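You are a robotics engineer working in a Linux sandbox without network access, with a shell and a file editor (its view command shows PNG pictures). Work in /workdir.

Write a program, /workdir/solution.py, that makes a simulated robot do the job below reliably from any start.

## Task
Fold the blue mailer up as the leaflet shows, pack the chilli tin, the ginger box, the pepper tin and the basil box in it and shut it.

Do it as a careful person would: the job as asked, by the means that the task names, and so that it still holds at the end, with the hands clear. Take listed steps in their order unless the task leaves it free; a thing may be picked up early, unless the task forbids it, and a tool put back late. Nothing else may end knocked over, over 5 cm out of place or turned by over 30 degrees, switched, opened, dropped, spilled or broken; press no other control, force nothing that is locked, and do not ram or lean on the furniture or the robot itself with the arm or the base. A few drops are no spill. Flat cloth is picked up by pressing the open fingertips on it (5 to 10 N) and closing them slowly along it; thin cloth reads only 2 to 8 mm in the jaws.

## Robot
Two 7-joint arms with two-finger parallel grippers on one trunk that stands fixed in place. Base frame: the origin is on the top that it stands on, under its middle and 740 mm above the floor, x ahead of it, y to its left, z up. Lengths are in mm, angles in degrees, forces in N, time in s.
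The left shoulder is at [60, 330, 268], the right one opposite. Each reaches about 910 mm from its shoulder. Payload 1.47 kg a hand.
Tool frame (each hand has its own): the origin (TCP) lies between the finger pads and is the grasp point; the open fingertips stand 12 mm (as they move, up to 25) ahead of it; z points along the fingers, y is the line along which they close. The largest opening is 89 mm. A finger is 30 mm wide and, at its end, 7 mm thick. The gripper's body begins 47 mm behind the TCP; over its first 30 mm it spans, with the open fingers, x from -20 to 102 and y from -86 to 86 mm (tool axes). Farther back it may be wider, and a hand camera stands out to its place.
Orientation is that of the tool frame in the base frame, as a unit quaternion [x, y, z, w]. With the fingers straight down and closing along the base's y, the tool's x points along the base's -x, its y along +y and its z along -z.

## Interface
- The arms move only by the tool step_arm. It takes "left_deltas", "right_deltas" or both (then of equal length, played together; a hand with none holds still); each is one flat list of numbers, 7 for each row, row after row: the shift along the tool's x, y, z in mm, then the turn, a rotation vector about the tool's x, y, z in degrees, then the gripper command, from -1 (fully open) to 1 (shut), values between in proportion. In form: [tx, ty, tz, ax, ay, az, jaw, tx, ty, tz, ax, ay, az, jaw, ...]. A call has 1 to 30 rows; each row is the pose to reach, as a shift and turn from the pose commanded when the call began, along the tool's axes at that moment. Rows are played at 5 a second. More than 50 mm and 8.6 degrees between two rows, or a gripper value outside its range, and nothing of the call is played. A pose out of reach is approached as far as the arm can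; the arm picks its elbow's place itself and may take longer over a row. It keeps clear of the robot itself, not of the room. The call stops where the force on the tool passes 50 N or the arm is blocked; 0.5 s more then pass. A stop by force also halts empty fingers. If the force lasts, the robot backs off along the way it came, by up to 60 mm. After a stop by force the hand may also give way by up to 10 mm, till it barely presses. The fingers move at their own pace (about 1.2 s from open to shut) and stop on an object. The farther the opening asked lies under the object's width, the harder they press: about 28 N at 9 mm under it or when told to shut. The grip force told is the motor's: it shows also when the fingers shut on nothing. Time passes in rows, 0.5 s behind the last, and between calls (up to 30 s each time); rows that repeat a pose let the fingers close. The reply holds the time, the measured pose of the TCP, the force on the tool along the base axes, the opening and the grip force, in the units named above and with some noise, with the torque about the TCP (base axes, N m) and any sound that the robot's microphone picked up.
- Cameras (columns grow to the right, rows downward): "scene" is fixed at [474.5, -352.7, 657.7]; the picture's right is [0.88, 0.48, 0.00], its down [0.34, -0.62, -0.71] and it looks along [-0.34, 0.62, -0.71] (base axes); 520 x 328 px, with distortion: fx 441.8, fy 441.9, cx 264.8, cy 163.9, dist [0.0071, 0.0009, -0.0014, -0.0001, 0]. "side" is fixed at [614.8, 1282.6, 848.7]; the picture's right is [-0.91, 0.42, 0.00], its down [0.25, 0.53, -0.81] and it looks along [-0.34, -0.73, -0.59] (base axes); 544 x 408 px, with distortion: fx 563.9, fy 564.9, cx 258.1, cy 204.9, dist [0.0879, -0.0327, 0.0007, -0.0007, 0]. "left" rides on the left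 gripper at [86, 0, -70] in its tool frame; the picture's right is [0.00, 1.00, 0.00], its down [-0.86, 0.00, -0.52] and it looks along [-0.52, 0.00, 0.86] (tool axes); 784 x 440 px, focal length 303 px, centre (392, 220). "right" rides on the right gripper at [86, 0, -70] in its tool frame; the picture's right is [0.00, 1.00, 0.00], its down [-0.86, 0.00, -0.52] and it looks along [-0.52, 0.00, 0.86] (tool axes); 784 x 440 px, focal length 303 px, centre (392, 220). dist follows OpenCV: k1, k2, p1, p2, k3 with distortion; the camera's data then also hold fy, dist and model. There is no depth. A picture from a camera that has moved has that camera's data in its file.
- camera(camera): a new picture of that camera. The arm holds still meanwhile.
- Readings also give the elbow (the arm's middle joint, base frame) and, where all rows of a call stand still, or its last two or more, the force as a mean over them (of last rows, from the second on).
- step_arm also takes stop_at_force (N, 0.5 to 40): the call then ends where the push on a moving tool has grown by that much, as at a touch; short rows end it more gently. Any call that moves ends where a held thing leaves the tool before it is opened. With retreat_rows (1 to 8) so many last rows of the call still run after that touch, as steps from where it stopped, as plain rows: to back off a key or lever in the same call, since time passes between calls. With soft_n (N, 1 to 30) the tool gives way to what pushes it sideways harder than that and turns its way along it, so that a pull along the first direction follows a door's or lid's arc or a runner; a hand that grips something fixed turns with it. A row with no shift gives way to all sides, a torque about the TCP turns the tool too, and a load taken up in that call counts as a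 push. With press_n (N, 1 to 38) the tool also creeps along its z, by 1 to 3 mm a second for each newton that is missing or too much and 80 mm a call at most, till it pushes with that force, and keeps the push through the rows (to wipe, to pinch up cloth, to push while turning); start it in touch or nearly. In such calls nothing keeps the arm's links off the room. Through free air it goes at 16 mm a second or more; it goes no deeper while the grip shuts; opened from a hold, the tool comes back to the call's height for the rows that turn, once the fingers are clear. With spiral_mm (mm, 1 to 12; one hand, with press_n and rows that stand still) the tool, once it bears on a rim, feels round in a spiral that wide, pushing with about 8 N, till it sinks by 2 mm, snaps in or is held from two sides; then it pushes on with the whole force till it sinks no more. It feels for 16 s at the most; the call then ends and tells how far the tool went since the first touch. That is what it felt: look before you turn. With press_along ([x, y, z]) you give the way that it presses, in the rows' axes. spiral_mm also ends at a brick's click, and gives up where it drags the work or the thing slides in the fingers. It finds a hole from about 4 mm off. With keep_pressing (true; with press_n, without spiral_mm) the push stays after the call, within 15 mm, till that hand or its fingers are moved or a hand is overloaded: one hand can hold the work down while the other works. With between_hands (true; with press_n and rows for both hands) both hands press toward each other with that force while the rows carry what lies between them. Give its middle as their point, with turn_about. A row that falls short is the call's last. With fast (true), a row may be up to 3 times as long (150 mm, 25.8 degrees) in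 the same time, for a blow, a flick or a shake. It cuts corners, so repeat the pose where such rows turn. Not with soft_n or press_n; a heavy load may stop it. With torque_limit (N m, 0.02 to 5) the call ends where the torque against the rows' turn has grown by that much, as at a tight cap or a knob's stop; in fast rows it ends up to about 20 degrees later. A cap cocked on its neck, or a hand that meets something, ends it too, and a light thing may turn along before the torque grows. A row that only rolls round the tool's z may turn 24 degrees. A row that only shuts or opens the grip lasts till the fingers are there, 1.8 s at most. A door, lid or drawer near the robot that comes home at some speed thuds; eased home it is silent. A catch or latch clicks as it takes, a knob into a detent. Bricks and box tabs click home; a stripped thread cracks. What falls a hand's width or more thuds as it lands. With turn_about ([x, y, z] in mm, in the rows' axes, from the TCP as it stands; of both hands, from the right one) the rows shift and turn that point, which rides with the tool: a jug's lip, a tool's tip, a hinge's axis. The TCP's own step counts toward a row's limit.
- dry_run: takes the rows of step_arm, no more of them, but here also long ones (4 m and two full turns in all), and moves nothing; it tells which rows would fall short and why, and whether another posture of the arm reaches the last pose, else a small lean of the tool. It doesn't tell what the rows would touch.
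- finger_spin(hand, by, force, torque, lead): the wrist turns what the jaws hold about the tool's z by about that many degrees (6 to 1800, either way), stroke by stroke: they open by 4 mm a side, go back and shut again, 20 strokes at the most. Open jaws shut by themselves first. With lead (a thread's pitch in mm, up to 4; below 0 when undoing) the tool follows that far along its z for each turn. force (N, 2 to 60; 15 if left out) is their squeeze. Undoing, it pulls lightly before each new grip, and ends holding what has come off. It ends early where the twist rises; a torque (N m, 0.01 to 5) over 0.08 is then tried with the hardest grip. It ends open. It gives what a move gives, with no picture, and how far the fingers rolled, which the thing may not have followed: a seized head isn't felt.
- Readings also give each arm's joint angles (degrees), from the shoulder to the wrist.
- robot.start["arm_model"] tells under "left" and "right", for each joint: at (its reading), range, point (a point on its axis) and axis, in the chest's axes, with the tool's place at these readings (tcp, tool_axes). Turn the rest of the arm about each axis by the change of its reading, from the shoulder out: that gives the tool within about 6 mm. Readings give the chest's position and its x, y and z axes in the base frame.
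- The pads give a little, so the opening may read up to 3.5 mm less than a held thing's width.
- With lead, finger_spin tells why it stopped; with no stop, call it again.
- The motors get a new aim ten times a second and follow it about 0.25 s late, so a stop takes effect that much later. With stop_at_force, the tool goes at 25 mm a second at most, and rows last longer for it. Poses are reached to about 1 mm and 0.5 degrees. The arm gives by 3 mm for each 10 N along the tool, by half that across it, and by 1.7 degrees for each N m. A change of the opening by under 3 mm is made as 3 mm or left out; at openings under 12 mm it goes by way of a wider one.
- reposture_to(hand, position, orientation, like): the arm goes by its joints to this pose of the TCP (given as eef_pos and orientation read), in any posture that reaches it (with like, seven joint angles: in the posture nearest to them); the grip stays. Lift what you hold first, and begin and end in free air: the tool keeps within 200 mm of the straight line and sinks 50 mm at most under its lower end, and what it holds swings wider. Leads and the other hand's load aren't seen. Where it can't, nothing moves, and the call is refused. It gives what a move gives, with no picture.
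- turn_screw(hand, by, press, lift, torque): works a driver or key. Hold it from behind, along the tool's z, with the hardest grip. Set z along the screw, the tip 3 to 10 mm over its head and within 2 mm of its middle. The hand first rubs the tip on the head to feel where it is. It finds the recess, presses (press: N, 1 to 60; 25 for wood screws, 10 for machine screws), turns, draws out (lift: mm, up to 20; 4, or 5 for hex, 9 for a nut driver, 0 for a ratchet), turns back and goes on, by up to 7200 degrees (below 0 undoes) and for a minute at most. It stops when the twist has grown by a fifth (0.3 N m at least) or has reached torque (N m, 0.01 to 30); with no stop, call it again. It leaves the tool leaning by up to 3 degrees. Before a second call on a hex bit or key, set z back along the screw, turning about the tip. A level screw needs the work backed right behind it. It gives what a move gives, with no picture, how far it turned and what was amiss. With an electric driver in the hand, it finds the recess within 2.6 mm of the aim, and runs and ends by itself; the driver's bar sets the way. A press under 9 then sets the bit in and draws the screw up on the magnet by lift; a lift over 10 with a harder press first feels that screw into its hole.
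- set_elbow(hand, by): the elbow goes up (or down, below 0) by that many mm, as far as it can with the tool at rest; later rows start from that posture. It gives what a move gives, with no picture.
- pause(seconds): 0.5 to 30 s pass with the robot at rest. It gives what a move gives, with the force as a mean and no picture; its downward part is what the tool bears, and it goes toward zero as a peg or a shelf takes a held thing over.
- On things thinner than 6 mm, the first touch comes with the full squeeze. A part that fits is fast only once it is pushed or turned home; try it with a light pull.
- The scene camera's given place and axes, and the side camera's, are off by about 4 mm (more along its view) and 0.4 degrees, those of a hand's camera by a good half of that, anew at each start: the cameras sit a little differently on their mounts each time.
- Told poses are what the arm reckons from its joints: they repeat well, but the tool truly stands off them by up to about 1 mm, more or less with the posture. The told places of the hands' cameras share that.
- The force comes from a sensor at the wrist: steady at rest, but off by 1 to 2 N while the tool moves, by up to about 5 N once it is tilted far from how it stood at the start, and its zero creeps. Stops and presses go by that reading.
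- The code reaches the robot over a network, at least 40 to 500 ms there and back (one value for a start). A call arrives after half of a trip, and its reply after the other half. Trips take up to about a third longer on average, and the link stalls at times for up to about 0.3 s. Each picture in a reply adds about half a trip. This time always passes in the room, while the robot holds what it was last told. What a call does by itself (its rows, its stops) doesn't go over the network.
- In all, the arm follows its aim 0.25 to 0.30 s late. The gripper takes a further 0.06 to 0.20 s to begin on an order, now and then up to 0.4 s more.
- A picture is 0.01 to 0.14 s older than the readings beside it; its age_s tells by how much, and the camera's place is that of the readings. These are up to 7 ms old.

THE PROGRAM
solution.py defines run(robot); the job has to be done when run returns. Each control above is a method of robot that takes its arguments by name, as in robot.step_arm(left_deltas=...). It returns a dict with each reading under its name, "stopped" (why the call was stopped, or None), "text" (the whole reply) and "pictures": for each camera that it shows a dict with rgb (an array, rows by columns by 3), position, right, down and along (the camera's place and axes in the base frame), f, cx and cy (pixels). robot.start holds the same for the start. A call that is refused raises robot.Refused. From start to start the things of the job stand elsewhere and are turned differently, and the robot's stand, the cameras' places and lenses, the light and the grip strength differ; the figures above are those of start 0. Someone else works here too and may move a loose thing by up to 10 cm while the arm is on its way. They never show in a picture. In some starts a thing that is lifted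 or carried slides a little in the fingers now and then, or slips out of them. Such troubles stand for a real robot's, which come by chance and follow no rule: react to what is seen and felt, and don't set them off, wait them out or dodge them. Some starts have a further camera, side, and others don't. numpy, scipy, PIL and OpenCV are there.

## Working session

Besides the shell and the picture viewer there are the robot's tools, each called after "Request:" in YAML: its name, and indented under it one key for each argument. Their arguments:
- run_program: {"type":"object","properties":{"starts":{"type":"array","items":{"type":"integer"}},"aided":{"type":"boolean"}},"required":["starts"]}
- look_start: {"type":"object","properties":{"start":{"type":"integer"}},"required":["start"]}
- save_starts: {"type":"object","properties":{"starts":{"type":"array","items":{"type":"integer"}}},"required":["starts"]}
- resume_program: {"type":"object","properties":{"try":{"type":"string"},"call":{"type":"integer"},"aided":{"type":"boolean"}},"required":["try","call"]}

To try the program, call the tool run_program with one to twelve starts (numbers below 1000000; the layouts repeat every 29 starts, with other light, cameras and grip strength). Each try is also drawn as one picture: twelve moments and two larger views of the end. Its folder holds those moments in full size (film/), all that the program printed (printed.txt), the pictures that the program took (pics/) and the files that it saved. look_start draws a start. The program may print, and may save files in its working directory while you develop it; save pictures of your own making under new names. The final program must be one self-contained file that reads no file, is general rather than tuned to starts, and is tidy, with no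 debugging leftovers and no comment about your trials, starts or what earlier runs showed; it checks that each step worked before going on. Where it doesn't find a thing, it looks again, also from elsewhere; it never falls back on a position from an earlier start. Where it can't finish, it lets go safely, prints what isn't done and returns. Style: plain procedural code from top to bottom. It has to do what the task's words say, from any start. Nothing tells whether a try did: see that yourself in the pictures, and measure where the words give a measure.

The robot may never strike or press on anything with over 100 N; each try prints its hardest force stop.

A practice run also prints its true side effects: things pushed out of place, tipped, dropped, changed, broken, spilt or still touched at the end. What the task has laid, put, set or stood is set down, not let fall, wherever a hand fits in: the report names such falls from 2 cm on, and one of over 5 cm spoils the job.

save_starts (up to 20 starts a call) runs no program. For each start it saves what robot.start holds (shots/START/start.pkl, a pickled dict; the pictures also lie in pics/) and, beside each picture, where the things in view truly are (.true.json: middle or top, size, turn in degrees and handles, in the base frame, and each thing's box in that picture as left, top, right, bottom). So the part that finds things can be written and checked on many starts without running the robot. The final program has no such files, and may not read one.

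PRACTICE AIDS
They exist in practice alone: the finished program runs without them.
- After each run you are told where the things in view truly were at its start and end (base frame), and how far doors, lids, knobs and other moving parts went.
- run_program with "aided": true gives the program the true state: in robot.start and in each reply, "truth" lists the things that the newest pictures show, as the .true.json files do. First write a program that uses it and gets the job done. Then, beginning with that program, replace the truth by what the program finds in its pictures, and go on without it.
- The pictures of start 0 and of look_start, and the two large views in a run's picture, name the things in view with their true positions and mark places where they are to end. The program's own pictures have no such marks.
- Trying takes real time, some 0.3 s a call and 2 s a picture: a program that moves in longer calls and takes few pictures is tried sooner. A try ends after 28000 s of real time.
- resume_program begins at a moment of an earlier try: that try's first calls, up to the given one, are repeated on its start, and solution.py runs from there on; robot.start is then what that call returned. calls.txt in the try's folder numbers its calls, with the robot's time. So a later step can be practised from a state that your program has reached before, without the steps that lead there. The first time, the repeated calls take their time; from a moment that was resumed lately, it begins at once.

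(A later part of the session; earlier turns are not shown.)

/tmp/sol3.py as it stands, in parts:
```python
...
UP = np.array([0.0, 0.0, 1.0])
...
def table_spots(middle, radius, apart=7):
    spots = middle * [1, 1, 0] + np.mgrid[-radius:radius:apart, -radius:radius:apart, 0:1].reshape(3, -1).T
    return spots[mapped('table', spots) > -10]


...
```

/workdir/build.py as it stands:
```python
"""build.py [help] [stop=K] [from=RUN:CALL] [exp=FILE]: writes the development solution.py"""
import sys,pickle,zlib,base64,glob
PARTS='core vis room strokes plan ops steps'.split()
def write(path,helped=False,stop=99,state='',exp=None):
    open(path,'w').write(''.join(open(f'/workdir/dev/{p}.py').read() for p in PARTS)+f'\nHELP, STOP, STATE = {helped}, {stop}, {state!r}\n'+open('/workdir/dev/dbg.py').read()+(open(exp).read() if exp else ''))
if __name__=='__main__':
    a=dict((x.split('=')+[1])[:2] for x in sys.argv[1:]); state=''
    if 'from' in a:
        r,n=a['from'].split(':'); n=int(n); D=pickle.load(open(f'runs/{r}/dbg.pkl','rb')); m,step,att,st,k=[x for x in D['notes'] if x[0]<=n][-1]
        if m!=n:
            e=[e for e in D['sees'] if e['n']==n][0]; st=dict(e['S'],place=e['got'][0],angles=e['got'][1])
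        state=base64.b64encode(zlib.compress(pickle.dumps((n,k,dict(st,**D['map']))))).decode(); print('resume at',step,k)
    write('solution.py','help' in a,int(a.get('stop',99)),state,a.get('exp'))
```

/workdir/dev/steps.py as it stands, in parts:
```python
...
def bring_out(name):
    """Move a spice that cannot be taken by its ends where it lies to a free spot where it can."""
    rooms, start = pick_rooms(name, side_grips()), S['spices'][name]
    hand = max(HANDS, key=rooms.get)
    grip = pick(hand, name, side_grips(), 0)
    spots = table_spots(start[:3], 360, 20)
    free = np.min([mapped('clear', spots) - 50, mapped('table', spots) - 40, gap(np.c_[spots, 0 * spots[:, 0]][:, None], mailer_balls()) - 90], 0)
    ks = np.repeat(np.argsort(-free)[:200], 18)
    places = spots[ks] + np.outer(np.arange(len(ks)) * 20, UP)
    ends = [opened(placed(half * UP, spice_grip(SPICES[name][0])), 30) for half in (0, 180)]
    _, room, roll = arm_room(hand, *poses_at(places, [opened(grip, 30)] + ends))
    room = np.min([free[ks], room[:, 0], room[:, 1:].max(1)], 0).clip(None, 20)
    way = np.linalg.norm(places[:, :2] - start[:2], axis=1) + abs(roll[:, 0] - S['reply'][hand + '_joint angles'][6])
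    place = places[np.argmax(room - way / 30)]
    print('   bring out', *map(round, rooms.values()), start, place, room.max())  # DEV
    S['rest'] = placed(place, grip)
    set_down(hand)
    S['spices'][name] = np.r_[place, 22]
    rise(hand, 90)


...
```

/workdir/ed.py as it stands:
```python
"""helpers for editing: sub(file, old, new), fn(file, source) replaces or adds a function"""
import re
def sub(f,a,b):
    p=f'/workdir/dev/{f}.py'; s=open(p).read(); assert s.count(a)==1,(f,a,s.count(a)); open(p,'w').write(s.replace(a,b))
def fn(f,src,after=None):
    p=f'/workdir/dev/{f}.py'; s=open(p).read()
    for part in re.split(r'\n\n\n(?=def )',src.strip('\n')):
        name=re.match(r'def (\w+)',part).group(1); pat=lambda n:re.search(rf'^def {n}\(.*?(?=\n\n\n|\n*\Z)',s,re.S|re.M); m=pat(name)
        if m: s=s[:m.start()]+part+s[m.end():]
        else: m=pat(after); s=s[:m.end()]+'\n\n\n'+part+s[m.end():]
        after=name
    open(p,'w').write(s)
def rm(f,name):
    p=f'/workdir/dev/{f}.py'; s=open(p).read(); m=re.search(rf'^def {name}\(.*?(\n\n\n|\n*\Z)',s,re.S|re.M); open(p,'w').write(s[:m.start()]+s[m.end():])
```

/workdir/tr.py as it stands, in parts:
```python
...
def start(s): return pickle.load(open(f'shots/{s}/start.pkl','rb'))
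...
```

```bash
cd /workdir && cat dev/ops.py dev/plan.py
```

```text
# ---------------------------------------------------------------- travelling

def mailer_balls(places=None):
    points = points_at(S['place'][None] if places is None else places, mailer_points(S['angles'])).reshape(-1, 3)
    return np.float32(np.c_[points, np.full(len(points), 8.0)])


def arm_balls(hand, poses):
    return arm_room(hand, *stacked(poses))[0].reshape(-1, 4)


def path_rooms(hand, poses):
    """For each of some poses, the room that a hand's arm has: in itself, beside the other arm, beside the mailer and over it."""
    balls, room, _ = arm_room(hand, *stacked(poses))
    if S['hold'][hand] == 'spice':
        balls[:, :2, 3] += 15
        room = np.minimum(room, np.maximum(mapped('table', balls[:, 0]) / 4 - 10, -10))
    other, mailer = arm_balls(OTHER[hand], [S['aim'][OTHER[hand]]]), mailer_balls()
    return np.stack([room + 20, gap(balls, other), gap(balls[:, 2:-6], mailer) + 10, gap(balls[:, :2], mailer) + 8], 1)


def route(hand, start, end):
    """The lowest way round the shoulder from over one pose to over another: its spare room and its stops."""
    tight, best = path_rooms(hand, [start, end]) + [-3, -3, -3, 99], None
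    for _, height, aside, out in sorted((height + 4 * abs(aside) + abs(out) + 100 * bool(aside or out), height, aside, out)
                                        for height in (80, 125, 170, 230, 295, 345) for aside in (0, 20, -20, 45, -45)
                                        for out in (0, 90, -90, -250)):
        above, over = (at_height(pose, max(height, pose[0][2])) for pose in (start, end))
        away = [np.maximum(polar(hand, pose) + [out, aside, 0, 0, 0, 0], [235] + [-999] * 5) for pose in (above, over) if out or aside]
        stops = [above] + [from_polar(hand, q, end[2]) for q in away] + [over]
        poses = [shifted(p, 0, max(start[2], end[2])) for first, last in zip(stops, stops[1:]) for p in arc(hand, first, last, 30)]
        apart = np.array([[distance(at_height(pose, 0), at_height(other, 0)) for other in (start, end)] for pose in poses])
        room = (path_rooms(hand, poses) - np.minimum((tight + apart[..., None] / 8).min(1), 20)).min()
        if best is None or room > best[0] + 3:
            best = room, stops
        if best[0] >= -3:
            break
    return best


def swing(hand, pose):
    """Go to a raised pose by the joints, which brings the elbow straight up again. Tells whether it went."""
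    try:
        S['reply'] = S['robot'].reposture_to(hand=hand, position=pose[0].tolist(), like=posture(hand, *pose[:2])[2].tolist(),
                                             orientation=Rotation.from_matrix(pose[1]).as_quat().tolist())
    except S['robot'].Refused as refusal:
        print('   refused', hand, refusal, polar(hand, pose), S['reply'][hand + '_joint angles'])  # DEV
        return False
    S['aim'][hand] = (measured(hand) if S['reply']['stopped'] else pose)[:2] + S['aim'][hand][2:]
    require(not (S['reply']['stopped'] and S['hold'][hand]), S['reply']['stopped'])
    return not S['reply']['stopped']


def lag(hand):
    return distance(measured(hand), S['aim'][hand])


def check_arrival(hand, slack):
    """Where an arm has not followed its aim, the next attempt is to be made with more room."""
    if lag(hand) > slack or abs(S['reply'][hand + '_joint angles'][2]) > 75:
        S['ample'] += 8
        raise Failed('the %s arm fell short' % hand)


def hurry(hand, poses):
    stopped = move(hand, poses) if S['hold'][hand] else move(hand, poses, 140, 25, fast=True)
    require(not stopped, stopped)


def go(hand, pose):
    """Take a hand over everything to a pose of the base frame."""
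    resync(hand)
    start = S['aim'][hand]
    if distance(start, pose) < 22:
        hurry(hand, [pose])
        return
    room, stops = route(hand, start, pose)
    if room < -3 or len(stops) > 2: print('   route', hand, round(room), *[p[0] for p in stops])  # DEV
    require(room > -40, 'the %s arm has no clear way' % hand)
    up = between(start, stops[0], 90, 8) + stops[:1] if stops[0][0][2] > start[0][2] + 1 else []
    change = abs(polar(hand, pose) - polar(hand, start))
    if abs(S['reply'][hand + '_joint angles'][2]) + change[1] / 2 + change[5] / 4 > 30:
        hurry(hand, up[:-1])
        up = []
        while len(stops) > 1 and swing(hand, stops[1]):
            stops = stops[1:]
    across = [p for first, last in zip(stops, stops[1:]) for p in arc(hand, first, last, 80)]
    hurry(hand, up + across + across[-1:] + between(stops[-1], pose, 60, 8))
    check_arrival(hand, 12)


def watch(hand, avoid):
    """Take a free hand to a spot on its own side that is clear of some balls and from which its camera sees the mailer.

    Tells whether it had a clear way to one.
    """
    middle, start, shoulder = to_world(S['place'], [0, 30, 0]), S['aim'][hand], S['shoulder'][hand]
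    poses = []
    for radius in (230, 300, 380, 470):
        for bearing in range(-84, 85, 12):
            facing = wrap(heading(shoulder + turn(UP, bearing) @ [radius, 0, 0] - middle) - bearing)
            past_fingers = np.clip(wrap(facing + np.array([-50, 50])), -150, 150)
            roll = past_fingers[abs(past_fingers - polar(hand, start)[5]).argmin()]
            poses += [from_polar(hand, [radius, bearing, z - shoulder[2], 0, 0, roll], start[2]) for z in (220, 345)]
    balls, room, roll = arm_room(hand, *stacked(poses))
    things = np.vstack([avoid, mailer_balls(), arm_balls(OTHER[hand], [shifted(S['aim'][OTHER[hand]], z * UP) for z in (0, 100, 200)])])
    room, spots = np.minimum(room + 30, [gap(arm, things) for arm in balls]), stacked(poses)[0]
    cost = (20 * np.maximum(55 - room, 0) + 0.6 * np.linalg.norm(spots - start[0], axis=1)
            + 3 * np.maximum(110 - spots[:, 1] * np.sign(shoulder[1]), 0)
            + np.maximum(np.linalg.norm(spots - middle, axis=1), 330) + 0.5 * abs(roll - S['reply'][hand + '_joint angles'][6]))
    for k in np.argsort(cost)[[0, 1, 2, 3, 5, 8, 12, 17]]:
        if route(hand, start, poses[k])[0] >= -6:
            go(hand, poses[k])
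            return True
    return False


def make_way(hand, avoid):
    """Clear a free hand from some balls; where the other hand hems it in, that one draws back first."""
    if S['hold'][hand] or S['waiting'] == hand or gap(arm_balls(hand, [S['aim'][hand]]), avoid) > 30 or watch(hand, avoid):
        return
    print('   hemmed', hand)  # DEV
    require(not S['hold'][OTHER[hand]], 'the %s arm is hemmed in' % hand)
    home = from_polar(hand, [330, 0, 0, 0, 0, 0], 0.0)
    watch(OTHER[hand], arm_balls(hand, arc(hand, at_height(S['aim'][hand], home[0][2]), home, 60)))
    watch(hand, avoid)


def travel(hand, pose):
    """Go to a pose of the base frame; the other hand makes way unless it holds something."""
    start = S['aim'][hand]
    room, stops = route(hand, start, pose)
    if room < -3 or len(stops) > 2 or path_rooms(hand, [pose])[0, 1] < 15:
        height = max(170, start[0][2], pose[0][2])
        make_way(OTHER[hand], arm_balls(hand, arc(hand, at_height(start, height), at_height(pose, height), 60) + [pose]))
    if S['waiting'] == hand:
        S['waiting'] = None
    go(hand, pose)


def rise(hand, height):
    resync(hand)
    if S['aim'][hand][0][2] < height - 1:
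        hurry(hand, between(S['aim'][hand], at_height(S['aim'][hand], height), 90, 8))


def set_jaw(hand, jaw):
    """Open or shut empty fingers and wait for them."""
    for _ in range(3):
        if abs(measured(hand)[2] - jaw) > 3:
            move(hand, [shifted(S['aim'][hand], 0, jaw)])
    S['aim'][hand] = shifted(S['aim'][hand], 0, jaw)


def dwell(seconds):
    """Let a crease set."""
    S['reply'] = S['robot'].pause(seconds=seconds)


# ---------------------------------------------------------------- looking at the mailer

def support(views, place, angles):
    """How well some pictures bear out a state of the mailer: edges found count for it, edges missing and wood in place of card against it."""
    shown, matched = agreement(views, place, angles)
    wood = sum(np.sum(blueness(view, to_world(place, mailer_points(angles))[None]) < -0.5) for view in views)
    return matched - 3 * (shown - matched + wood) if matched > 0.45 * shown else -9999


def measure(views, place, expected):
    """Fit the mailer near a place. The panels in expected are tried at other angles too. Returns place, angles and whether they are sure."""
    angles, before = dict(S['angles'], **expected), {name: S['angles'][name] for name in expected}
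    slack = {name: 12 if name in expected else 3 for name in PANELS if name in expected or abs(angles[name]) > 5 or name in ('lid', 'flap')}
    place, angles, spread = fit(views, place, angles, slack)
    for _ in range(min(len(expected), 4)):
        states = [angles] + [dict(angles, **before)] * (len(expected) > 1 and before != expected)
        trials = [angles] + [dict(state, **{name: angle}) for state in states for name in expected for angle in range(0, 97, 3)]
        best = max(trials, key=lambda trial: support(views, place, trial) + (30 + 2 * len(expected)) * (trial is angles))
        if best is angles:
            break
        place, angles, spread = fit(views, place, best, slack)
    shown, matched = agreement(views, place, angles)
    sure = spread < 2 and matched > max(60, 0.55 * shown)
    DBG['q'] = ['s%.1f %d/%d' % (spread, matched, shown)]  # DEV
    return place, angles, sure


def see(expected={}):
    """Measure the mailer's place and folds, from other viewpoints too if need be. expected holds the angles that have just changed."""
    for attempt in range(4):
        views = pictures(S['mounts'])
        place, angles, sure = measure(views, S['place'], expected)
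        place, angles, sure = audit(views, expected, place, angles, sure)  # DEV
        if not sure:
            place, angles, sure = measure(views, search(views, S['place'], (130, 130, 45)), expected)
        if sure:
            S['place'], S['angles'] = place, angles
            return views
        free = [hand for hand in HANDS if not S['hold'][hand]]
        for hand in free[attempt % 2:][:1] or free:
            watch(hand, np.r_[S['aim'][hand][0], 20][None])
    raise Failed('the mailer cannot be made out')


# ---------------------------------------------------------------- hands at the mailer

def aimed(hand):
    """The commanded pose of a hand in the mailer's frame."""
    tcp, axes, jaw = S['aim'][hand]
    return to_mailer(S['place'], tcp), turn(UP, -S['place'][2]) @ axes, jaw


def reach(hand, pose):
    """Bring a hand down to a pose of the mailer's frame; if the mailer lies loose, make sure that it is still there."""
    target = placed(S['place'], pose)
    travel(hand, target)
    if not S['hold'][OTHER[hand]]:
        see()
        require(distance(placed(S['place'], pose), target) < 20, 'the mailer has moved')
        travel(hand, placed(S['place'], pose))
    if not S['hold'][hand]:
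        set_jaw(hand, pose[2])
    resync(hand)


def follow(hand, poses, mm=8, degrees=4, **options):
    """Move through poses of the mailer's frame. Only a touch that was asked for may stop that."""
    slack = 10 + lag(hand) + np.linalg.norm(force(hand)) + 30 * ('press_n' in options)
    stopped = move(hand, [placed(S['place'], pose) for pose in poses], mm, degrees, **options)
    require(not stopped or 'as was asked' in stopped, stopped)
    check_arrival(hand, slack + np.linalg.norm(force(hand)))
    return stopped


def let_go(*hands):
    for hand in hands:
        hold, S['hold'][hand], grip = S['hold'][hand], None, aimed(hand)
        if hold == 'press':
            follow(hand, [shifted(grip, (16 + 0.6 * force(hand)[2]) * UP)], 12)
        elif hold == 'front':
            follow(hand, [spread(grip, jaw) for jaw in (16, 30, 45, 60, 72, 72)], 15)
            set_jaw(hand, 72)
            rise(hand, 125)
            S['angles']['front'] = S['front at rest']
            if not S['hold'][OTHER[hand]]:
                S['place'] = S['place'] + turn(UP, S['place'][2])[:, 1] * (89 - S['front at rest']) / 3
        elif hold == 'flap':
            set_jaw(hand, 42)
            follow(hand, [shifted(grip, -65 * grip[1][:, 2], 42)], 45)


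def go_ahead(hand, pose, hold):
    """Where the other hand, at its hold, would bar a hand's way to a pose, send the hand ahead to wait over that."""
    other, over = OTHER[hand], placed(S['place'], shifted(pose, 20 * UP))
    aim, S['aim'][other] = S['aim'][other], placed(S['place'], hold)
    room, S['aim'][other] = route(hand, S['aim'][hand], over)[0], aim
    if room < -10:
        print('   ahead', hand, round(room))  # DEV
        let_go(*HANDS)
        travel(hand, over)
        S['waiting'] = hand


def lean_on(hand, newtons, jaw=None):
    """Shift a hand's aim so that it presses straight down with about a given force."""
    follow(hand, [shifted(aimed(hand), 0.38 * (force(hand) - newtons * UP) @ turn(UP, S['place'][2]), jaw)] * 2, 3)


def bear_down(hand, newtons):
    """Press straight down, and keep pressing while the other hand works."""
    follow(hand, [aimed(hand)] * 5, press_n=newtons, press_along=(-aimed(hand)[1][2]).tolist(), keep_pressing=True)
    S['hold'][hand] = 'press'


def press_down(hand, pose, newtons):
    """Pin the card to the table with the fingertips."""
    reach(hand, shifted(pose, 25 * UP))
    follow(hand, [shifted(pose, z * UP) for z in np.r_[14, steps(4, -newtons / 3, 3)]], 12)
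    for _ in range(2):
        lean_on(hand, newtons)
    bear_down(hand, newtons)
    require(force(hand)[2] > newtons / 2 and distance(measured(hand), placed(S['place'], pose)) < 12, 'the card is not pinned down')


def holding(hand, hold, grip):
    return S['hold'][hand] == hold and distance(aimed(hand), grip) < 16


def squeeze(hand, hold):
    """Wait till the fingers have shut on a wall."""
    for _ in range(4):
        opening = measured(hand)[2]
        move(hand, [S['aim'][hand]] * 2)
        if measured(hand)[2] > opening - 1:
            break
    S['hold'][hand] = hold
    require(1.2 < measured(hand)[2] < 12, 'the fingers have no hold on the ' + hold)


def pinch_front(hand, grip):
    """Take the front wall, unless the hand has it there already; the outer finger sets it upright."""
    if not holding(hand, 'front', grip):
        let_go(*HANDS)
        wide = 28 + 62.5 * cos(S['angles']['front'] - 6)
        reach(hand, shifted(spread(grip, wide), 50 * UP))
        S['front at rest'] = S['angles']['front']
        require(not follow(hand, [spread(grip, wide)], 15, stop_at_force=8), 'the fingers met the top of the front wall')
        follow(hand, [spread(grip, jaw) for jaw in steps(wide, 0, 14)], 15)
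        squeeze(hand, 'front')
        follow(hand, [shifted(grip, -1.5 * UP)])
        S['angles']['front'] = 88
        see()


def pinch_flap(hand, grip):
    """Take the upright flap where it stands, unless the hand has it there already."""
    if not holding(hand, 'flap', grip):
        let_go(hand)
        over = shifted(grip, [0, on_panel(S['angles'], 'flap', 0, 280)[1] - grip[0][1], 0], 50)
        reach(hand, shifted(over, 62 * UP))
        require(not follow(hand, [over], 20, stop_at_force=6), 'the fingers met the top of the flap')
        follow(hand, [grip] * 3)
        squeeze(hand, 'flap')
        see()


def touch_table(hand, pose):
    """Set the shut fingertips lightly on the table."""
    reach(hand, shifted(pose, 20 * UP))
    follow(hand, [shifted(pose, z * UP) for z in np.r_[14, 8, 4, steps(2, -7, 1.5)]], stop_at_force=3)


def lift_edge(hand, edge, way, newtons, last):
    """Get a flat panel off the table: push on its cut edge, carry it up by friction and let the crease set a little."""
    touch_table(hand, shifted(edge, 6 * way))
    start = shifted(aimed(hand), -3 * way)
    inward = (-edge[1].T @ way).tolist()
    follow(hand, [start] * 6, press_n=newtons / 2, press_along=inward, keep_pressing=True)
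    follow(hand, [start] * 4 + [shifted(start, 62.5 * (way * (cos(a) - 1) + UP * sin(a))) for a in steps(0, last, last / 18)],
           press_n=newtons, press_along=inward)
    dwell(1.5)
    follow(hand, [shifted(aimed(hand), (62.5 * (1 - cos(last)) + 0.7 * newtons + 8) * way)], 12)
    resync(hand)
    follow(hand, [at_height(shifted(edge, 8 * way), aimed(hand)[0][2]), shifted(edge, 8 * way)], 12)


def fold_over(hand, stroke, seconds):
    """Lead a panel round its crease, let that set and go back the same way."""
    reach(hand, stroke[0])
    follow(hand, stroke, 12, 8)
    dwell(seconds)
    follow(hand, stroke[:0:-2] + stroke[:1], 30, 8)


# ---------------------------------------------------------------- moving the mailer

def push(hand, grip, places):
    """Slide the flat blank through some places by a finger at its edge."""
    out = unit(BLANK_MIDDLE - to_mailer(places[0], to_world(places[1], BLANK_MIDDLE)))
    make_way(OTHER[hand], arm_balls(hand, [placed(place, grip) for place in places]))
    touch_table(hand, shifted(grip, 6 * out))
    grip = at_height(grip, measured(hand)[0][2] + 0.2)
    stopped = move(hand, [placed(place, grip) for place in places], 8, 4)
    S['place'] = places[-1]
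    follow(hand, [shifted(aimed(hand), 6 * out), shifted(aimed(hand), 6 * out + 20 * UP)])
    rise(hand, 170)
    require(not stopped, stopped)
    see()


def carry(hand, grip, places):
    """Slide the mailer through some places by its front wall."""
    if not holding(hand, 'front', grip):
        let_go(*HANDS)
    make_way(OTHER[hand], np.vstack([arm_balls(hand, [placed(place, grip) for place in places]), mailer_balls(places)[::5]]))
    pinch_front(hand, grip)
    poses = [placed(place, at_height(aimed(hand), grip[0][2])) for place in places[1:]]
    stopped = move(hand, poses + [poses[-1], shifted(poses[-1], -1.5 * UP)], 25, 6)
    S['place'] = places[-1]
    require(not stopped, stopped)
    see()


def prepare(*tasks, workers=HANDS):
    """Bring the mailer to where the first task, and if possible the others, can be done. Returns its worker, hold and strokes' numbers."""
    flat = S['angles']['front'] < 30
    for _ in range(8):
        room, worker, hold, choice = best_way(S['place'], tasks[0], workers)
        legs = room < S['ample'] and (plan_pushes(tasks[0]) if flat else plan_carry(tasks, workers))
        if not legs:
            break
        for hand, grip, places in legs:
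            miss = S['place'] - places[0]
            if np.linalg.norm([miss[0], miss[1], 3 * wrap(miss[2])]) < 15:
                (push if flat else carry)(hand, grip, places + miss)
    print('   plan', round(room), worker, hold and (hold[0], round(heading(hold[1][:, 0]))), choice)  # DEV
    require(room > -12 and not legs, 'the arms have no room at the mailer')
    return worker, hold, choice


# ---------------------------------------------------------------- where to work
# A task is (jobs, holds, rising): each job is a list of strokes that would do it, holds are the poses in which the other hand
# could hold the mailer meanwhile, and rising names the panels that need free air over them.

SPACING = np.array([20.0, 20.0, 10.0])
AMPLE, REGRIP, PUSH = 12, 14, 25
BLANK_MIDDLE = np.array([0.0, 72.0, 0.0])
FLOOR_CORNERS = np.array([[u, v, 0.0] for u in (-100, 100) for v in (-60, 60)])


def poses_at(places, poses):
    tcp, axes, jaw = stacked(poses)
    return points_at(places, tcp), Rotation.from_rotvec(np.radians(places[:, 2:]) * UP).as_matrix()[:, None] @ axes, jaw


def from_feet(points):
    """How far points lie from the stand's pole and the arms' bases. Flat card slides under these."""
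    return np.min([np.hypot(points[..., 0] - foot[0], points[..., 1] - foot[1]) for foot in (POLE_BALLS[0], *S['shoulder'].values())], 0) - 70


def task_ways(places, task, worker):
    """For each place: the room that the best way of doing a task leaves, and the numbers of its hold and its strokes."""
    (jobs, holds, rising), count = task, len(places)
    samples = [stroke[k] for job in jobs for stroke in job for k in np.linspace(0, len(stroke) - 1, 6).round().astype(int)]
    balls, room, roll = arm_room(worker, *poses_at(places, samples))
    room = room.reshape(count, -1, 6).min(2) - 200 * (abs(np.diff(roll.reshape(count, -1, 6))).max(2) > 180)
    panels = points_at(places, mailer_points(S['angles'], ['floor'] + rising))
    rooms = [room[:, :, None], mapped('table', points_at(places, FLOOR_CORNERS)).min(1)[:, None, None] + 12,
             np.minimum(from_feet(panels), mapped('clear', panels)).min(1)[:, None, None] + 12]
    if holds:
        poses = poses_at(places, holds)
        held, held_room, _ = arm_room(OTHER[worker], *poses)
        held_room = np.minimum(held_room, over_table(poses[0]) - 20)
        apart, hopeful = np.zeros(room.shape + (len(holds),)), np.minimum(room.max(1), held_room.max(1)) > -20
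        apart[hopeful] = gap(balls[hopeful, :, None], held[hopeful, None]).reshape(-1, room.shape[1], 6, len(holds)).min(2)
        rooms += [apart, held_room[:, None]]
    cost = sum(np.exp(-np.clip(part, -300, 300) / 8) for part in rooms)
    costs = np.split(cost, np.cumsum([len(job) for job in jobs])[:-1], 1)
    change = [0.2 * (distance(aimed(OTHER[worker]), pose) > 16) for pose in holds] or 0
    hold = (np.mean([part.min(1) for part in costs], 0) + change).argmin(1)
    costs = [part[np.arange(count), :, hold] for part in costs]
    return -8 * np.log(np.max([part.min(1) for part in costs], 0)), hold, np.array([part.argmin(1) for part in costs]).T


def best_way(place, task, workers):
    """The best way of doing a task at a place: its room, its worker, its hold and the numbers of its strokes."""
    ways = {worker: [part[0] for part in task_ways(place[None], task, worker)] for worker in workers}
    worker = max(workers, key=lambda hand: ways[hand][0] + 30 * bool(S['hold'][OTHER[hand]] and ways[hand][0] > S['ample']))
    return ways[worker][0], worker, task[1][ways[worker][1]] if task[1] else None, ways[worker][2]


def shortfall(places, task, workers):
    """For each place, what the lack of room for a task counts, in steps of the mailer's way."""
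    room = np.max([task_ways(places, task, worker)[0] for worker in workers], 0)
    return np.interp(room, [-300, -12, 0, S['ample'], S['ample'] + 10], [3000, 500, 150, 12, 0])


def crowding(places):
    """For each place: what the mailer's nearness to other things counts, and how many of its points meet one or tip it off the table."""
    frames = world_frames((0, 0, 0), S['angles'])
    outline = carried(frames, EDGE_PANEL, EDGE_POINT)[EDGE_CUT][::4]
    points = points_at(places, outline)
    feet = from_feet(points)
    clear = np.minimum(mapped('clear', points), np.where(outline[:, 2] > 8, feet, 999))
    depth = mapped('table', points_at(places, np.array([outline.mean(0), [0, 0, 0]]))).min(1)
    toll = np.maximum(25 - clear.min(1), 0) / 10 + np.maximum(-feet.min(1), 0) / 100
    return toll, np.sum(clear < 0, 1) + np.maximum(50 - depth, 0)


def pushes():
    """For each way of pushing the flat blank by its edge: the grips for it, and the places, in the blank's frame, that it goes through."""
    contacts = [((u, -124), 90) for u in (-130, -80, -40, 40, 80, 130)] + [((u, 300.5), 270) for u in (-50, 0, 50)]
    for s in SIDES:
        contacts += [((s * u, v), 90 + 90 * s) for u, v in ((156.5, -88), (234, -35), (234, 35), (156.5, 84), (145.5, 197), (87, 266))]
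        contacts += [((s * 212, end * 56.6), 180 + 90 * end) for end in SIDES]
    for (u, v), way in contacts:
        inward = turn(UP, way)[:, 0]
        rate = np.cross([u, v, 0] - BLANK_MIDDLE, inward)[2] / 145
        path, spot = [], BLANK_MIDDLE
        for yaw in np.degrees(5 * rate / 145 / np.hypot(1, rate)) * np.arange(23):
            path.append(spot - turn(UP, yaw) @ BLANK_MIDDLE + yaw * UP)
            spot = spot + turn(UP, yaw) @ inward * 5 / np.hypot(1, rate)
        for end in (8, 15, 23):
            yield [touching([u, v, 1], inward, camera) for camera in (0, 90, 180, 270)], np.array(path[:end])


def plan_pushes(task):
    """The fewest pushes, each a hand, a grip and some places, that bring the flat blank to a place with room for a task."""
    places, plans, seen, best = S['place'][None], [[]], set(), (np.inf, [])
    for depth in range(12):
        tolls, clashes = crowding(places)
        totals = PUSH * depth + 4 * tolls + np.hstack([shortfall(places[k:k + 32], task, HANDS) for k in range(0, len(places), 32)])
        if totals.min() < best[0]:
            best = totals.min(), plans[totals.argmin()]
        longer = []
        for grips, path in pushes() if best[0] > PUSH * (depth + 1.5) else ():
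            paths = points_at(places, path) + places[:, None] * UP
            cells = [tuple(cell) for cell in np.round(paths[:, -1] / SPACING) % [999, 999, 36]]
            ks = np.flatnonzero([cell not in seen for cell in cells])
            if len(ks):
                rooms = np.min([np.hstack([arm_room(hand, *poses_at(paths[ks, end], grips))[1] for hand in HANDS]) for end in (0, -1)], 0)
                free = np.maximum(crowding(paths[ks, -1])[1], crowding(paths[ks, len(path) // 2])[1]) <= clashes[ks]
                for k, room in zip(ks[free], rooms[free]):
                    if room.max() > 4 + 4 * bool(depth) and cells[k] not in seen:
                        seen.add(cells[k])
                        longer.append(plans[k] + [(HANDS[room.argmax() // 4], grips[room.argmax() % 4], paths[k])])
        print('   pushes', depth, len(places), round(totals.min()), places[totals.argmin()], round(time.process_time()))  # DEV
        if not longer:
            break
        places, plans = np.array([plan[-1][2][-1] for plan in longer]), longer
    return best[1]


def cheapest_ways(cells, tolls, able, held):
    """For each cell that can be reached from (0, 0, 0), cheapest first: the cost, the cell before it and the grips (bits) for the last leg."""
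    number = {cell: k for k, cell in enumerate(map(tuple, cells.tolist()))}
    moves = [(*step.tolist(), np.linalg.norm(step * [1, 1, 1.2])) for step in np.argwhere(np.ones((3, 3, 3))) - 1 if step.any()]
    cells, heap, found = list(number), [(0, number[0, 0, 0], None, held)], {}
    while heap:
        cost, k, before, grips = heapq.heappop(heap)
        if k not in found:
            found[k], (x, y, yaw) = (cost, before, grips), cells[k]
            for dx, dy, dyaw, length in moves:
                n = number.get((x + dx, y + dy, (yaw + dyaw) % 36))
                usable = n is not None and n not in found and able[k] & able[n]
                if usable:
                    heapq.heappush(heap, (cost + length * (1 + tolls[n]) + REGRIP * (not usable & grips), n, k, usable & grips or usable))
    return found


def plan_carry(tasks, workers):
    """The first leg, a hand, a grip on the front wall and some places, of the mailer's way to a better place for some tasks."""
    cells, grips = np.argwhere(np.ones((61, 91, 36))) - [30, 45, 0], front_grips()
    places = S['place'] + cells * SPACING
    cells = cells[(abs(places[:, 0] - 380) < 320) & (abs(places[:, 1]) < 520) & (mapped('table', places * [1, 1, 0]) > 10) | ~cells.any(1)]
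    tolls, clashes = np.hstack([crowding(S['place'] + part * SPACING) for part in np.array_split(cells, 40)])
    free = clashes <= clashes[~cells.any(1)]
    cells, tolls = cells[free], (tolls + 3 * clashes)[free]
    places, holders = S['place'] + cells * SPACING, [(hand, grip) for hand in HANDS for grip in grips]
    rooms = np.vstack([np.hstack([arm_room(hand, *poses_at(places[k:k + 64], grips))[1] for hand in HANDS]) for k in range(0, len(places), 64)])
    held = sum(1 << k for k, (hand, grip) in enumerate(holders) if holding(hand, 'front', grip))
    able = [sum(1 << int(k) for k in np.flatnonzero(row > 10 * cell.any())) for row, cell in zip(rooms, cells)]
    found = cheapest_ways(cells, tolls, able, held)
    order, best = list(found), (np.inf, None)
    for first in range(0, len(order), 16):
        ks = np.array(order[first:first + 16])
        totals = [found[k][0] + 3 * (k != order[0]) for k in ks] + 4 * tolls[ks]
        for n, task in enumerate(tasks):
            ks, totals = ks[totals < best[0]], totals[totals < best[0]]
            if len(ks):
                totals += np.minimum(shortfall(places[ks], task, HANDS if n else workers), 2 * REGRIP if n else np.inf)
        best = min([best, *zip(totals, ks)])
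    way = [best[1]]
    while way[0] != order[0]:
        way.insert(0, found[way[0]][1])
    print('   way', len(cells), len(order), round(best[0]), round(found[best[1]][0]), len(way), places[way[-1]], round(time.process_time()))  # DEV
    if len(way) == 1:
        return []
    end = 1
    while end + 1 < len(way) and found[way[end]][2] & found[way[end + 1]][2]:
        end += 1
    _, worker, hold, choice = best_way(places[way[-1]], tasks[0], workers)
    next_grips = {worker: tasks[0][0][0][choice[0]][0], OTHER[worker]: hold or grips[0]}
    k = max((k for k in range(len(holders)) if found[way[end]][2] >> k & 1),
            key=lambda k: min(rooms[way[:end + 1], k].min(), 50) * (1 + 5 * (distance(holders[k][1], next_grips[holders[k][0]]) < 1)))
    return [(*holders[k], places[way[:end + 1]])]
```

```bash
cd /workdir && cat dev/dbg.py; cat lg.sh
```

```text
# ---------------------------------------------------------------- dev only
import contextlib, traceback, pickle, time, base64, zlib, copy, sys
np.set_printoptions(precision=1, suppress=True, linewidth=220, legacy='1.25')
TN = {'front wall': 'front', 'back wall': 'back', 'lid': 'lid', 'tuck flap': 'flap'}
for _d in ('left', 'right'):
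    TN.update({_d + ' front ear': _d + ' front ear', _d + ' back ear': _d + ' back ear', _d + ' lid wing': _d + ' wing',
               _d + ' outer wall': _d + ' outer', _d + ' wall top': _d + ' top', _d + ' inner wall': _d + ' inner'})
DBG = {'T': {}, 'step': '', 'v': 1, 'n': 0, 'pics': [], 'sees': [], 'notes': [], 'help': HELP, 'spices': []}
def short(n): return ''.join(w[0] for w in n.split()) if ' ' in n else n
def small(): return copy.deepcopy({k: v for k, v in S.items() if k not in ('robot', 'reply', 'clear', 'table', 'wood', 'heights')})
class Spy:
    def __init__(self, robot): self.r = robot; self.start = robot.start; self.Refused = robot.Refused
    def __getattr__(self, name):
        def call(**kw):
            DBG['n'] += 1
            r = getattr(self.r, name)(**kw)
            if name == 'camera':
                t = r.get('truth') or []
                if isinstance(t, dict): t = t.get('things', [])
                for a in t: DBG['T'][a['name']] = a
                DBG['pics'].append((kw['camera'], {k: v for k, v in r['pictures'][kw['camera']].items() if k != 'rgb'}, {k: v for k, v in S['reply'].items() if k[:4] in ('left', 'righ')}, DBG['n']))
                return r
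            DBG['T'] = {}
            snd = [l for l in r.get('text', '').splitlines() if any(w in l for w in ('sound', 'heard', 'click', 'thud'))]
            loud = snd or (r['stopped'] and 'as was asked' not in r['stopped'] and 'held thing' not in r['stopped'])
            f = sys._getframe(1); who = []
            while f and f.f_code.co_name not in ('do', 'run'): who.insert(0, f.f_code.co_name); f = f.f_back
            for h in HANDS:
                if h + '_deltas' in kw or kw.get('hand') == h:
                    R = Rotation.from_quat(r[h + '_orientation']).as_matrix(); pl = S.get('place', (0, 0, 0)); Y = turn(UP, pl[2])
                    line = ' '.join(map(str, (f"  #{DBG['n']} t={r['time_s']:.0f} {h[0]} {'>'.join(w for w in who[1:] if w not in ('move','follow','hurry'))} tip", to_mailer(pl, r[h + '_eef_pos'] + R[:, 2] * tip_length(r[h + '_opening'])), 'F', np.array(r[h + '_contact_force']) @ Y,
                          'oF', np.array(r[OTHER[h] + '_contact_force']) @ Y, 'op', r[h + '_opening'], r[h + '_grip_force'] > 2 and 'g%.0f' % r[h + '_grip_force'] or '', (r['stopped'] or '').split(';')[0].replace('the force on the tool changed by as much as was asked', 'force'), snd or '')))
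                    print(line, np.int32(r[h + '_joint angles']), file=DBG['f'])
                    if loud: print(line)
            return r
        return call
def audit(views, expected, place, angles, sure):
    T = DBG['T']; m = T.get('blue mailer'); A = {TN[n[12:]]: t['now'] for n, t in T.items() if 'now' in t}
    DBG['sees'].append(dict(pics=list(range(len(DBG['pics']) - len(views), len(DBG['pics']))), S=small(), expected=expected, truth=T, n=DBG['n'], step=DBG['step'], got=(place, dict(angles), sure)))
    err = np.r_[place[:2] - m['centre'][:2], wrap(place[2] - m['yaw'])] if m else np.zeros(3)
    bad = abs(err).max() > 4.5 or any(abs(angles[n] - A.get(n, angles[n])) > 7 for n in expected if 'top' not in n and 'inner' not in n)
    print(f"## {DBG['n']} see{len(DBG['sees'])-1} t={S['reply']['time_s']:.0f}", place, err if m else '', *DBG.get('q', ()), '' if sure else 'UNSURE', 'BAD' if bad else '', m and m['tilt'] > 1 and f"tilt {m['tilt']}" or '',
          ' '.join(f'{short(n)}={angles[n]:.0f}' + (f'/{A[n]:.0f}' if n in A else '') for n in PANELS if n in expected or abs(A.get(n, angles[n]) - angles[n]) >= (15 if 'top' in n or 'inner' in n else 5)))
    if DBG['help'] and m and (bad or not sure):
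        return place - err, dict(dict(S['angles'], **expected), **A), True
    return place, angles, sure
def audit_spice(name, place, clarity):
    t = DBG['T'].get(name); DBG['spices'].append((len(DBG['pics']) - 1, name, place, t))
    print(f"## {DBG['n']} pic{len(DBG['pics'])-1}", name, place, round(clarity, 2), t and (np.r_[place[:2] - t['centre'][:2], wrap(2 * (place[2] - t['yaw'])) / 2], t['centre'][2], t['tilt']) or '', 'in box', to_mailer(S['place'], place[:3] * [1, 1, 0])[:2], round(wrap(2 * (place[2] - S['place'][2])) / 2))
def note(step, attempt, details):
    DBG['step'] = step; DBG['notes'].append((DBG['n'], step, attempt, small(), DBG['k']))
    print(f"== {DBG['n']} t={S['reply']['time_s']:.0f} cpu={time.process_time():.0f}", step, attempt or '', *[d for d in details if not isinstance(d, tuple)])
def keep_survey(views):
    DBG['map'] = {k: np.int16(S[k]) for k in ('heights', 'table')}; DBG['wood'] = S['wood']
    audit(views[-10:], {}, S['place'], S['angles'], True); print('  ', {n[:3]: p[:2].astype(int).tolist() for n, p in S['spices'].items()})
def restore(state):
    S['ample'] = AMPLE; S.update(state); S['heights'] = np.where((S['heights'] > 380) & (S['table'][..., 0] < 0), 999, S['heights']); S['clear'] = CELL * (distance_transform_edt(S['heights'][..., None] <= np.arange(0, 600, CELL)) - 1)
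plain_do = do
def do(step, *details):
    DBG['k'] = DBG.get('k', -1) + 1
    if DBG['k'] >= STOP: raise Failed('stop here')
    if DBG['k'] >= DBG.get('skip', 0): plain_do(step, *details)
def run(robot):
    with open('log.txt', 'w') as f, open('moves.txt', 'w') as DBG['f'], contextlib.redirect_stdout(f):
        try:
            spy = Spy(robot)
            if STATE:
                DBG['n'], DBG['skip'], state = pickle.loads(zlib.decompress(base64.b64decode(STATE)))
                restore(state); S.update(robot=spy); S['reply'] = spy.pause(seconds=0.5); DBG['map'] = {k: S[k] for k in ('heights', 'table')}
            else: begin(spy)
            main()
        except Failed as e: print('FAILED', e)
        except Exception: traceback.print_exc(file=f)
        print('end', DBG['n'], S['reply']['time_s'], round(time.process_time()))
    pickle.dump({k: v for k, v in DBG.items() if k != 'f'}, open('dbg.pkl', 'wb'))

def peek(tag, cams=('scene', 'side', 'left', 'right')):
    pictures(cams); T = DBG['T']; m = T.get('blue mailer')
    print('PEEK', tag, DBG['n'], m and (m['centre'], m['yaw'], m['tilt']), ' '.join(f"{short(TN[n[12:]])}={t['now']:.1f}" for n, t in sorted(T.items()) if 'now' in t and abs(t['now']) > 3))
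# lg.sh RUN: short log
grep -v "^   way\|pushes\|{'chi\|route [a-z]* -\?[0-9] \|route [a-z]* [0-9]* " runs/$1/log.txt | sed -E '/^##/s/ t=[0-9]+//; s/ cpu=[0-9]+//' | awk '!/^##/ || /=|UNSURE|BAD|tilt|pic/' | sed -E 's/ +/ /g; s/\[ /[/g; s/stopped in row/STOP/; s/\(the readings.*//; s/ [a-z]+=-?[0-3](\/-?[0-3])?\b//g; /^## .* see/s/ \[[^]]*\]//; /^## /{/UNSURE|BAD/!s/ s[0-9.]+( [0-9]+\/[0-9]+)+//}; s/array//; s/\. ?,/,/g' | cut -c1-${2:-170}
```

```bash
cd /workdir && cp -r dev dev_bak6 && python - <<'E'
from ed import *
sub('steps',"""    places = spots[ks] + np.outer(np.arange(len(ks)) * 20, UP)""","""    places = spots[ks] + np.outer(np.arange(len(ks)) % 18 * 20, UP)""")
sub('steps',"""    spots = table_spots(start[:3], 360, 20)
""","""    spots = table_spots(start[:3], 360, 20)
    spots = spots[spots[:, 0] > 0]
""")
E
python build.py && export OMP_NUM_THREADS=1 OPENBLAS_NUM_THREADS=1 && cat dev/dry.py && (timeout 500 python dev/dry.py 066_start7 066_start3 2>&1 | tail -30 | cut -c1-170)
```

```text
"""The whole job on a kinematic stand-in, with a saved map."""
exec(open('dev/chk.py').read())
from mock import Mock
def fake_survey(attempt):
    for h in HANDS: rise(h,335); swing(h,lookouts(h,0)[-1])
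fake_survey.__name__='survey'; survey=fake_survey
def see(expected={},**k): S['angles']=dict(S['angles'],**expected); DBG['see']=DBG.get('see',0)+1
def pictures(names): return []
def require(c,t):
    if not c and any(w in str(t) for w in ('room','way','reach')): raise Failed(t)
def find_spice(v,name,spots,top): t=T[name]; return LAST.get(name,np.array([*t['centre'][:2],t['yaw'],26])),1
LAST={}
plain_out=bring_out
def bring_out(n): plain_out(n); LAST[n]=S['spices'][n]
def audit_spice(*a): pass
plain_go=go
def go(hand,pose):
    r=route(hand,S['aim'][hand],pose)[0] if distance(S['aim'][hand],pose)>22 else 0
    if r<-12:
        f=f'/tmp/bad_{s}_{DBG["n"]}'; print('   BADROUTE',f,round(r)); pickle.dump((dict(small(),**{k:S[k] for k in ('heights','table','reply')}),hand,pose),open(f+'.pkl','wb'))
        cv2.imwrite(f+'.png',np.hstack([plan_view([S['place']],dict(S['aim'],**{hand:p})) for p in (S['aim'][hand],pose)]))
    plain_go(hand,pose)
for s in sys.argv[1:]:
    if '_' in s:
        D=pickle.load(open(f'runs/{s}/dbg.pkl','rb')); s=int(s.split('start')[1])%29; st=dict(D['map'],place=[n for n in D['notes'] if n[1]!='survey'][0][3]['place'])
    else: s=int(s); st={k:v for k,v in pickle.load(open(f'maps/{s}.pkl','rb')).items() if k in('place','table','heights')}
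    print('########',s); LAST.clear(); T=tr.truth(s); DBG['f']=open('/tmp/moves.txt','w'); DBG['see']=DBG['n']=0; DBG['k']=-1
    begin(Spy(Mock(s))); restore(st); S['spices']={n:find_spice(0,n,0,0)[0] for n in SPICES}
    try: main()
    except Failed as e: print('FAILED',e)
    print('end',DBG['n'],DBG['see'],round(S['reply']['time_s']))
   pick rooms 15 -163
   plan 16 left None [0]
   in fingers [314.9  19.1 -80. ] 1
== 214 t=429 cpu=65 pack  ginger box
   pick rooms -3 -185
   plan 16 left None [0]
   route left 0 [153.2 576.  125. ] [ 63.  564.9 125. ] [291.4 287.8 125. ] [328.7 172.8 125. ]
   in fingers [423.7  82.4 -83.2] 1
== 231 t=457 cpu=65 pack  pepper tin
   pick rooms 1 -212
   plan 16 left None [0]
   in fingers [413.1 146.2 -80. ] 1
== 248 t=485 cpu=66 pack  basil box
   pick rooms 14 -245
   plan 16 left None [0]
   in fingers [520.9 209.6 -83.2] 1
== 263 t=508 cpu=66 fold_wing  1
   way 12626 11661 43 31 12 [242.8  62.4 930.6] 73
   plan 22 left (array([-64.,  64., 218.]), 180) [1]
   ahead left -38
   route right -3 [259.1 176.1 295. ] [226.2  92.4 295. ] [ 343.9 -269.8  295. ] [ 431.9 -251.1  295. ]
== 290 t=560 cpu=77 fold_wing  -1
   plan 24 left (array([ 64.,  64., 218.]), 0) [1]
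   ahead left -28
== 306 t=590 cpu=78 tip_flap 
   plan 14 right (array([-119. ,  -22. ,   86.3]), 180) [5 3 0]
== 325 t=618 cpu=78 fold_flap 
   route right 1 [198.3  11.9 273. ] [ 73.   38.5 273. ] [122.   61.7 281.6] [252.3  16.9 281.6]
== 329 t=632 cpu=78 shut_lid 
end 341 56 659
```

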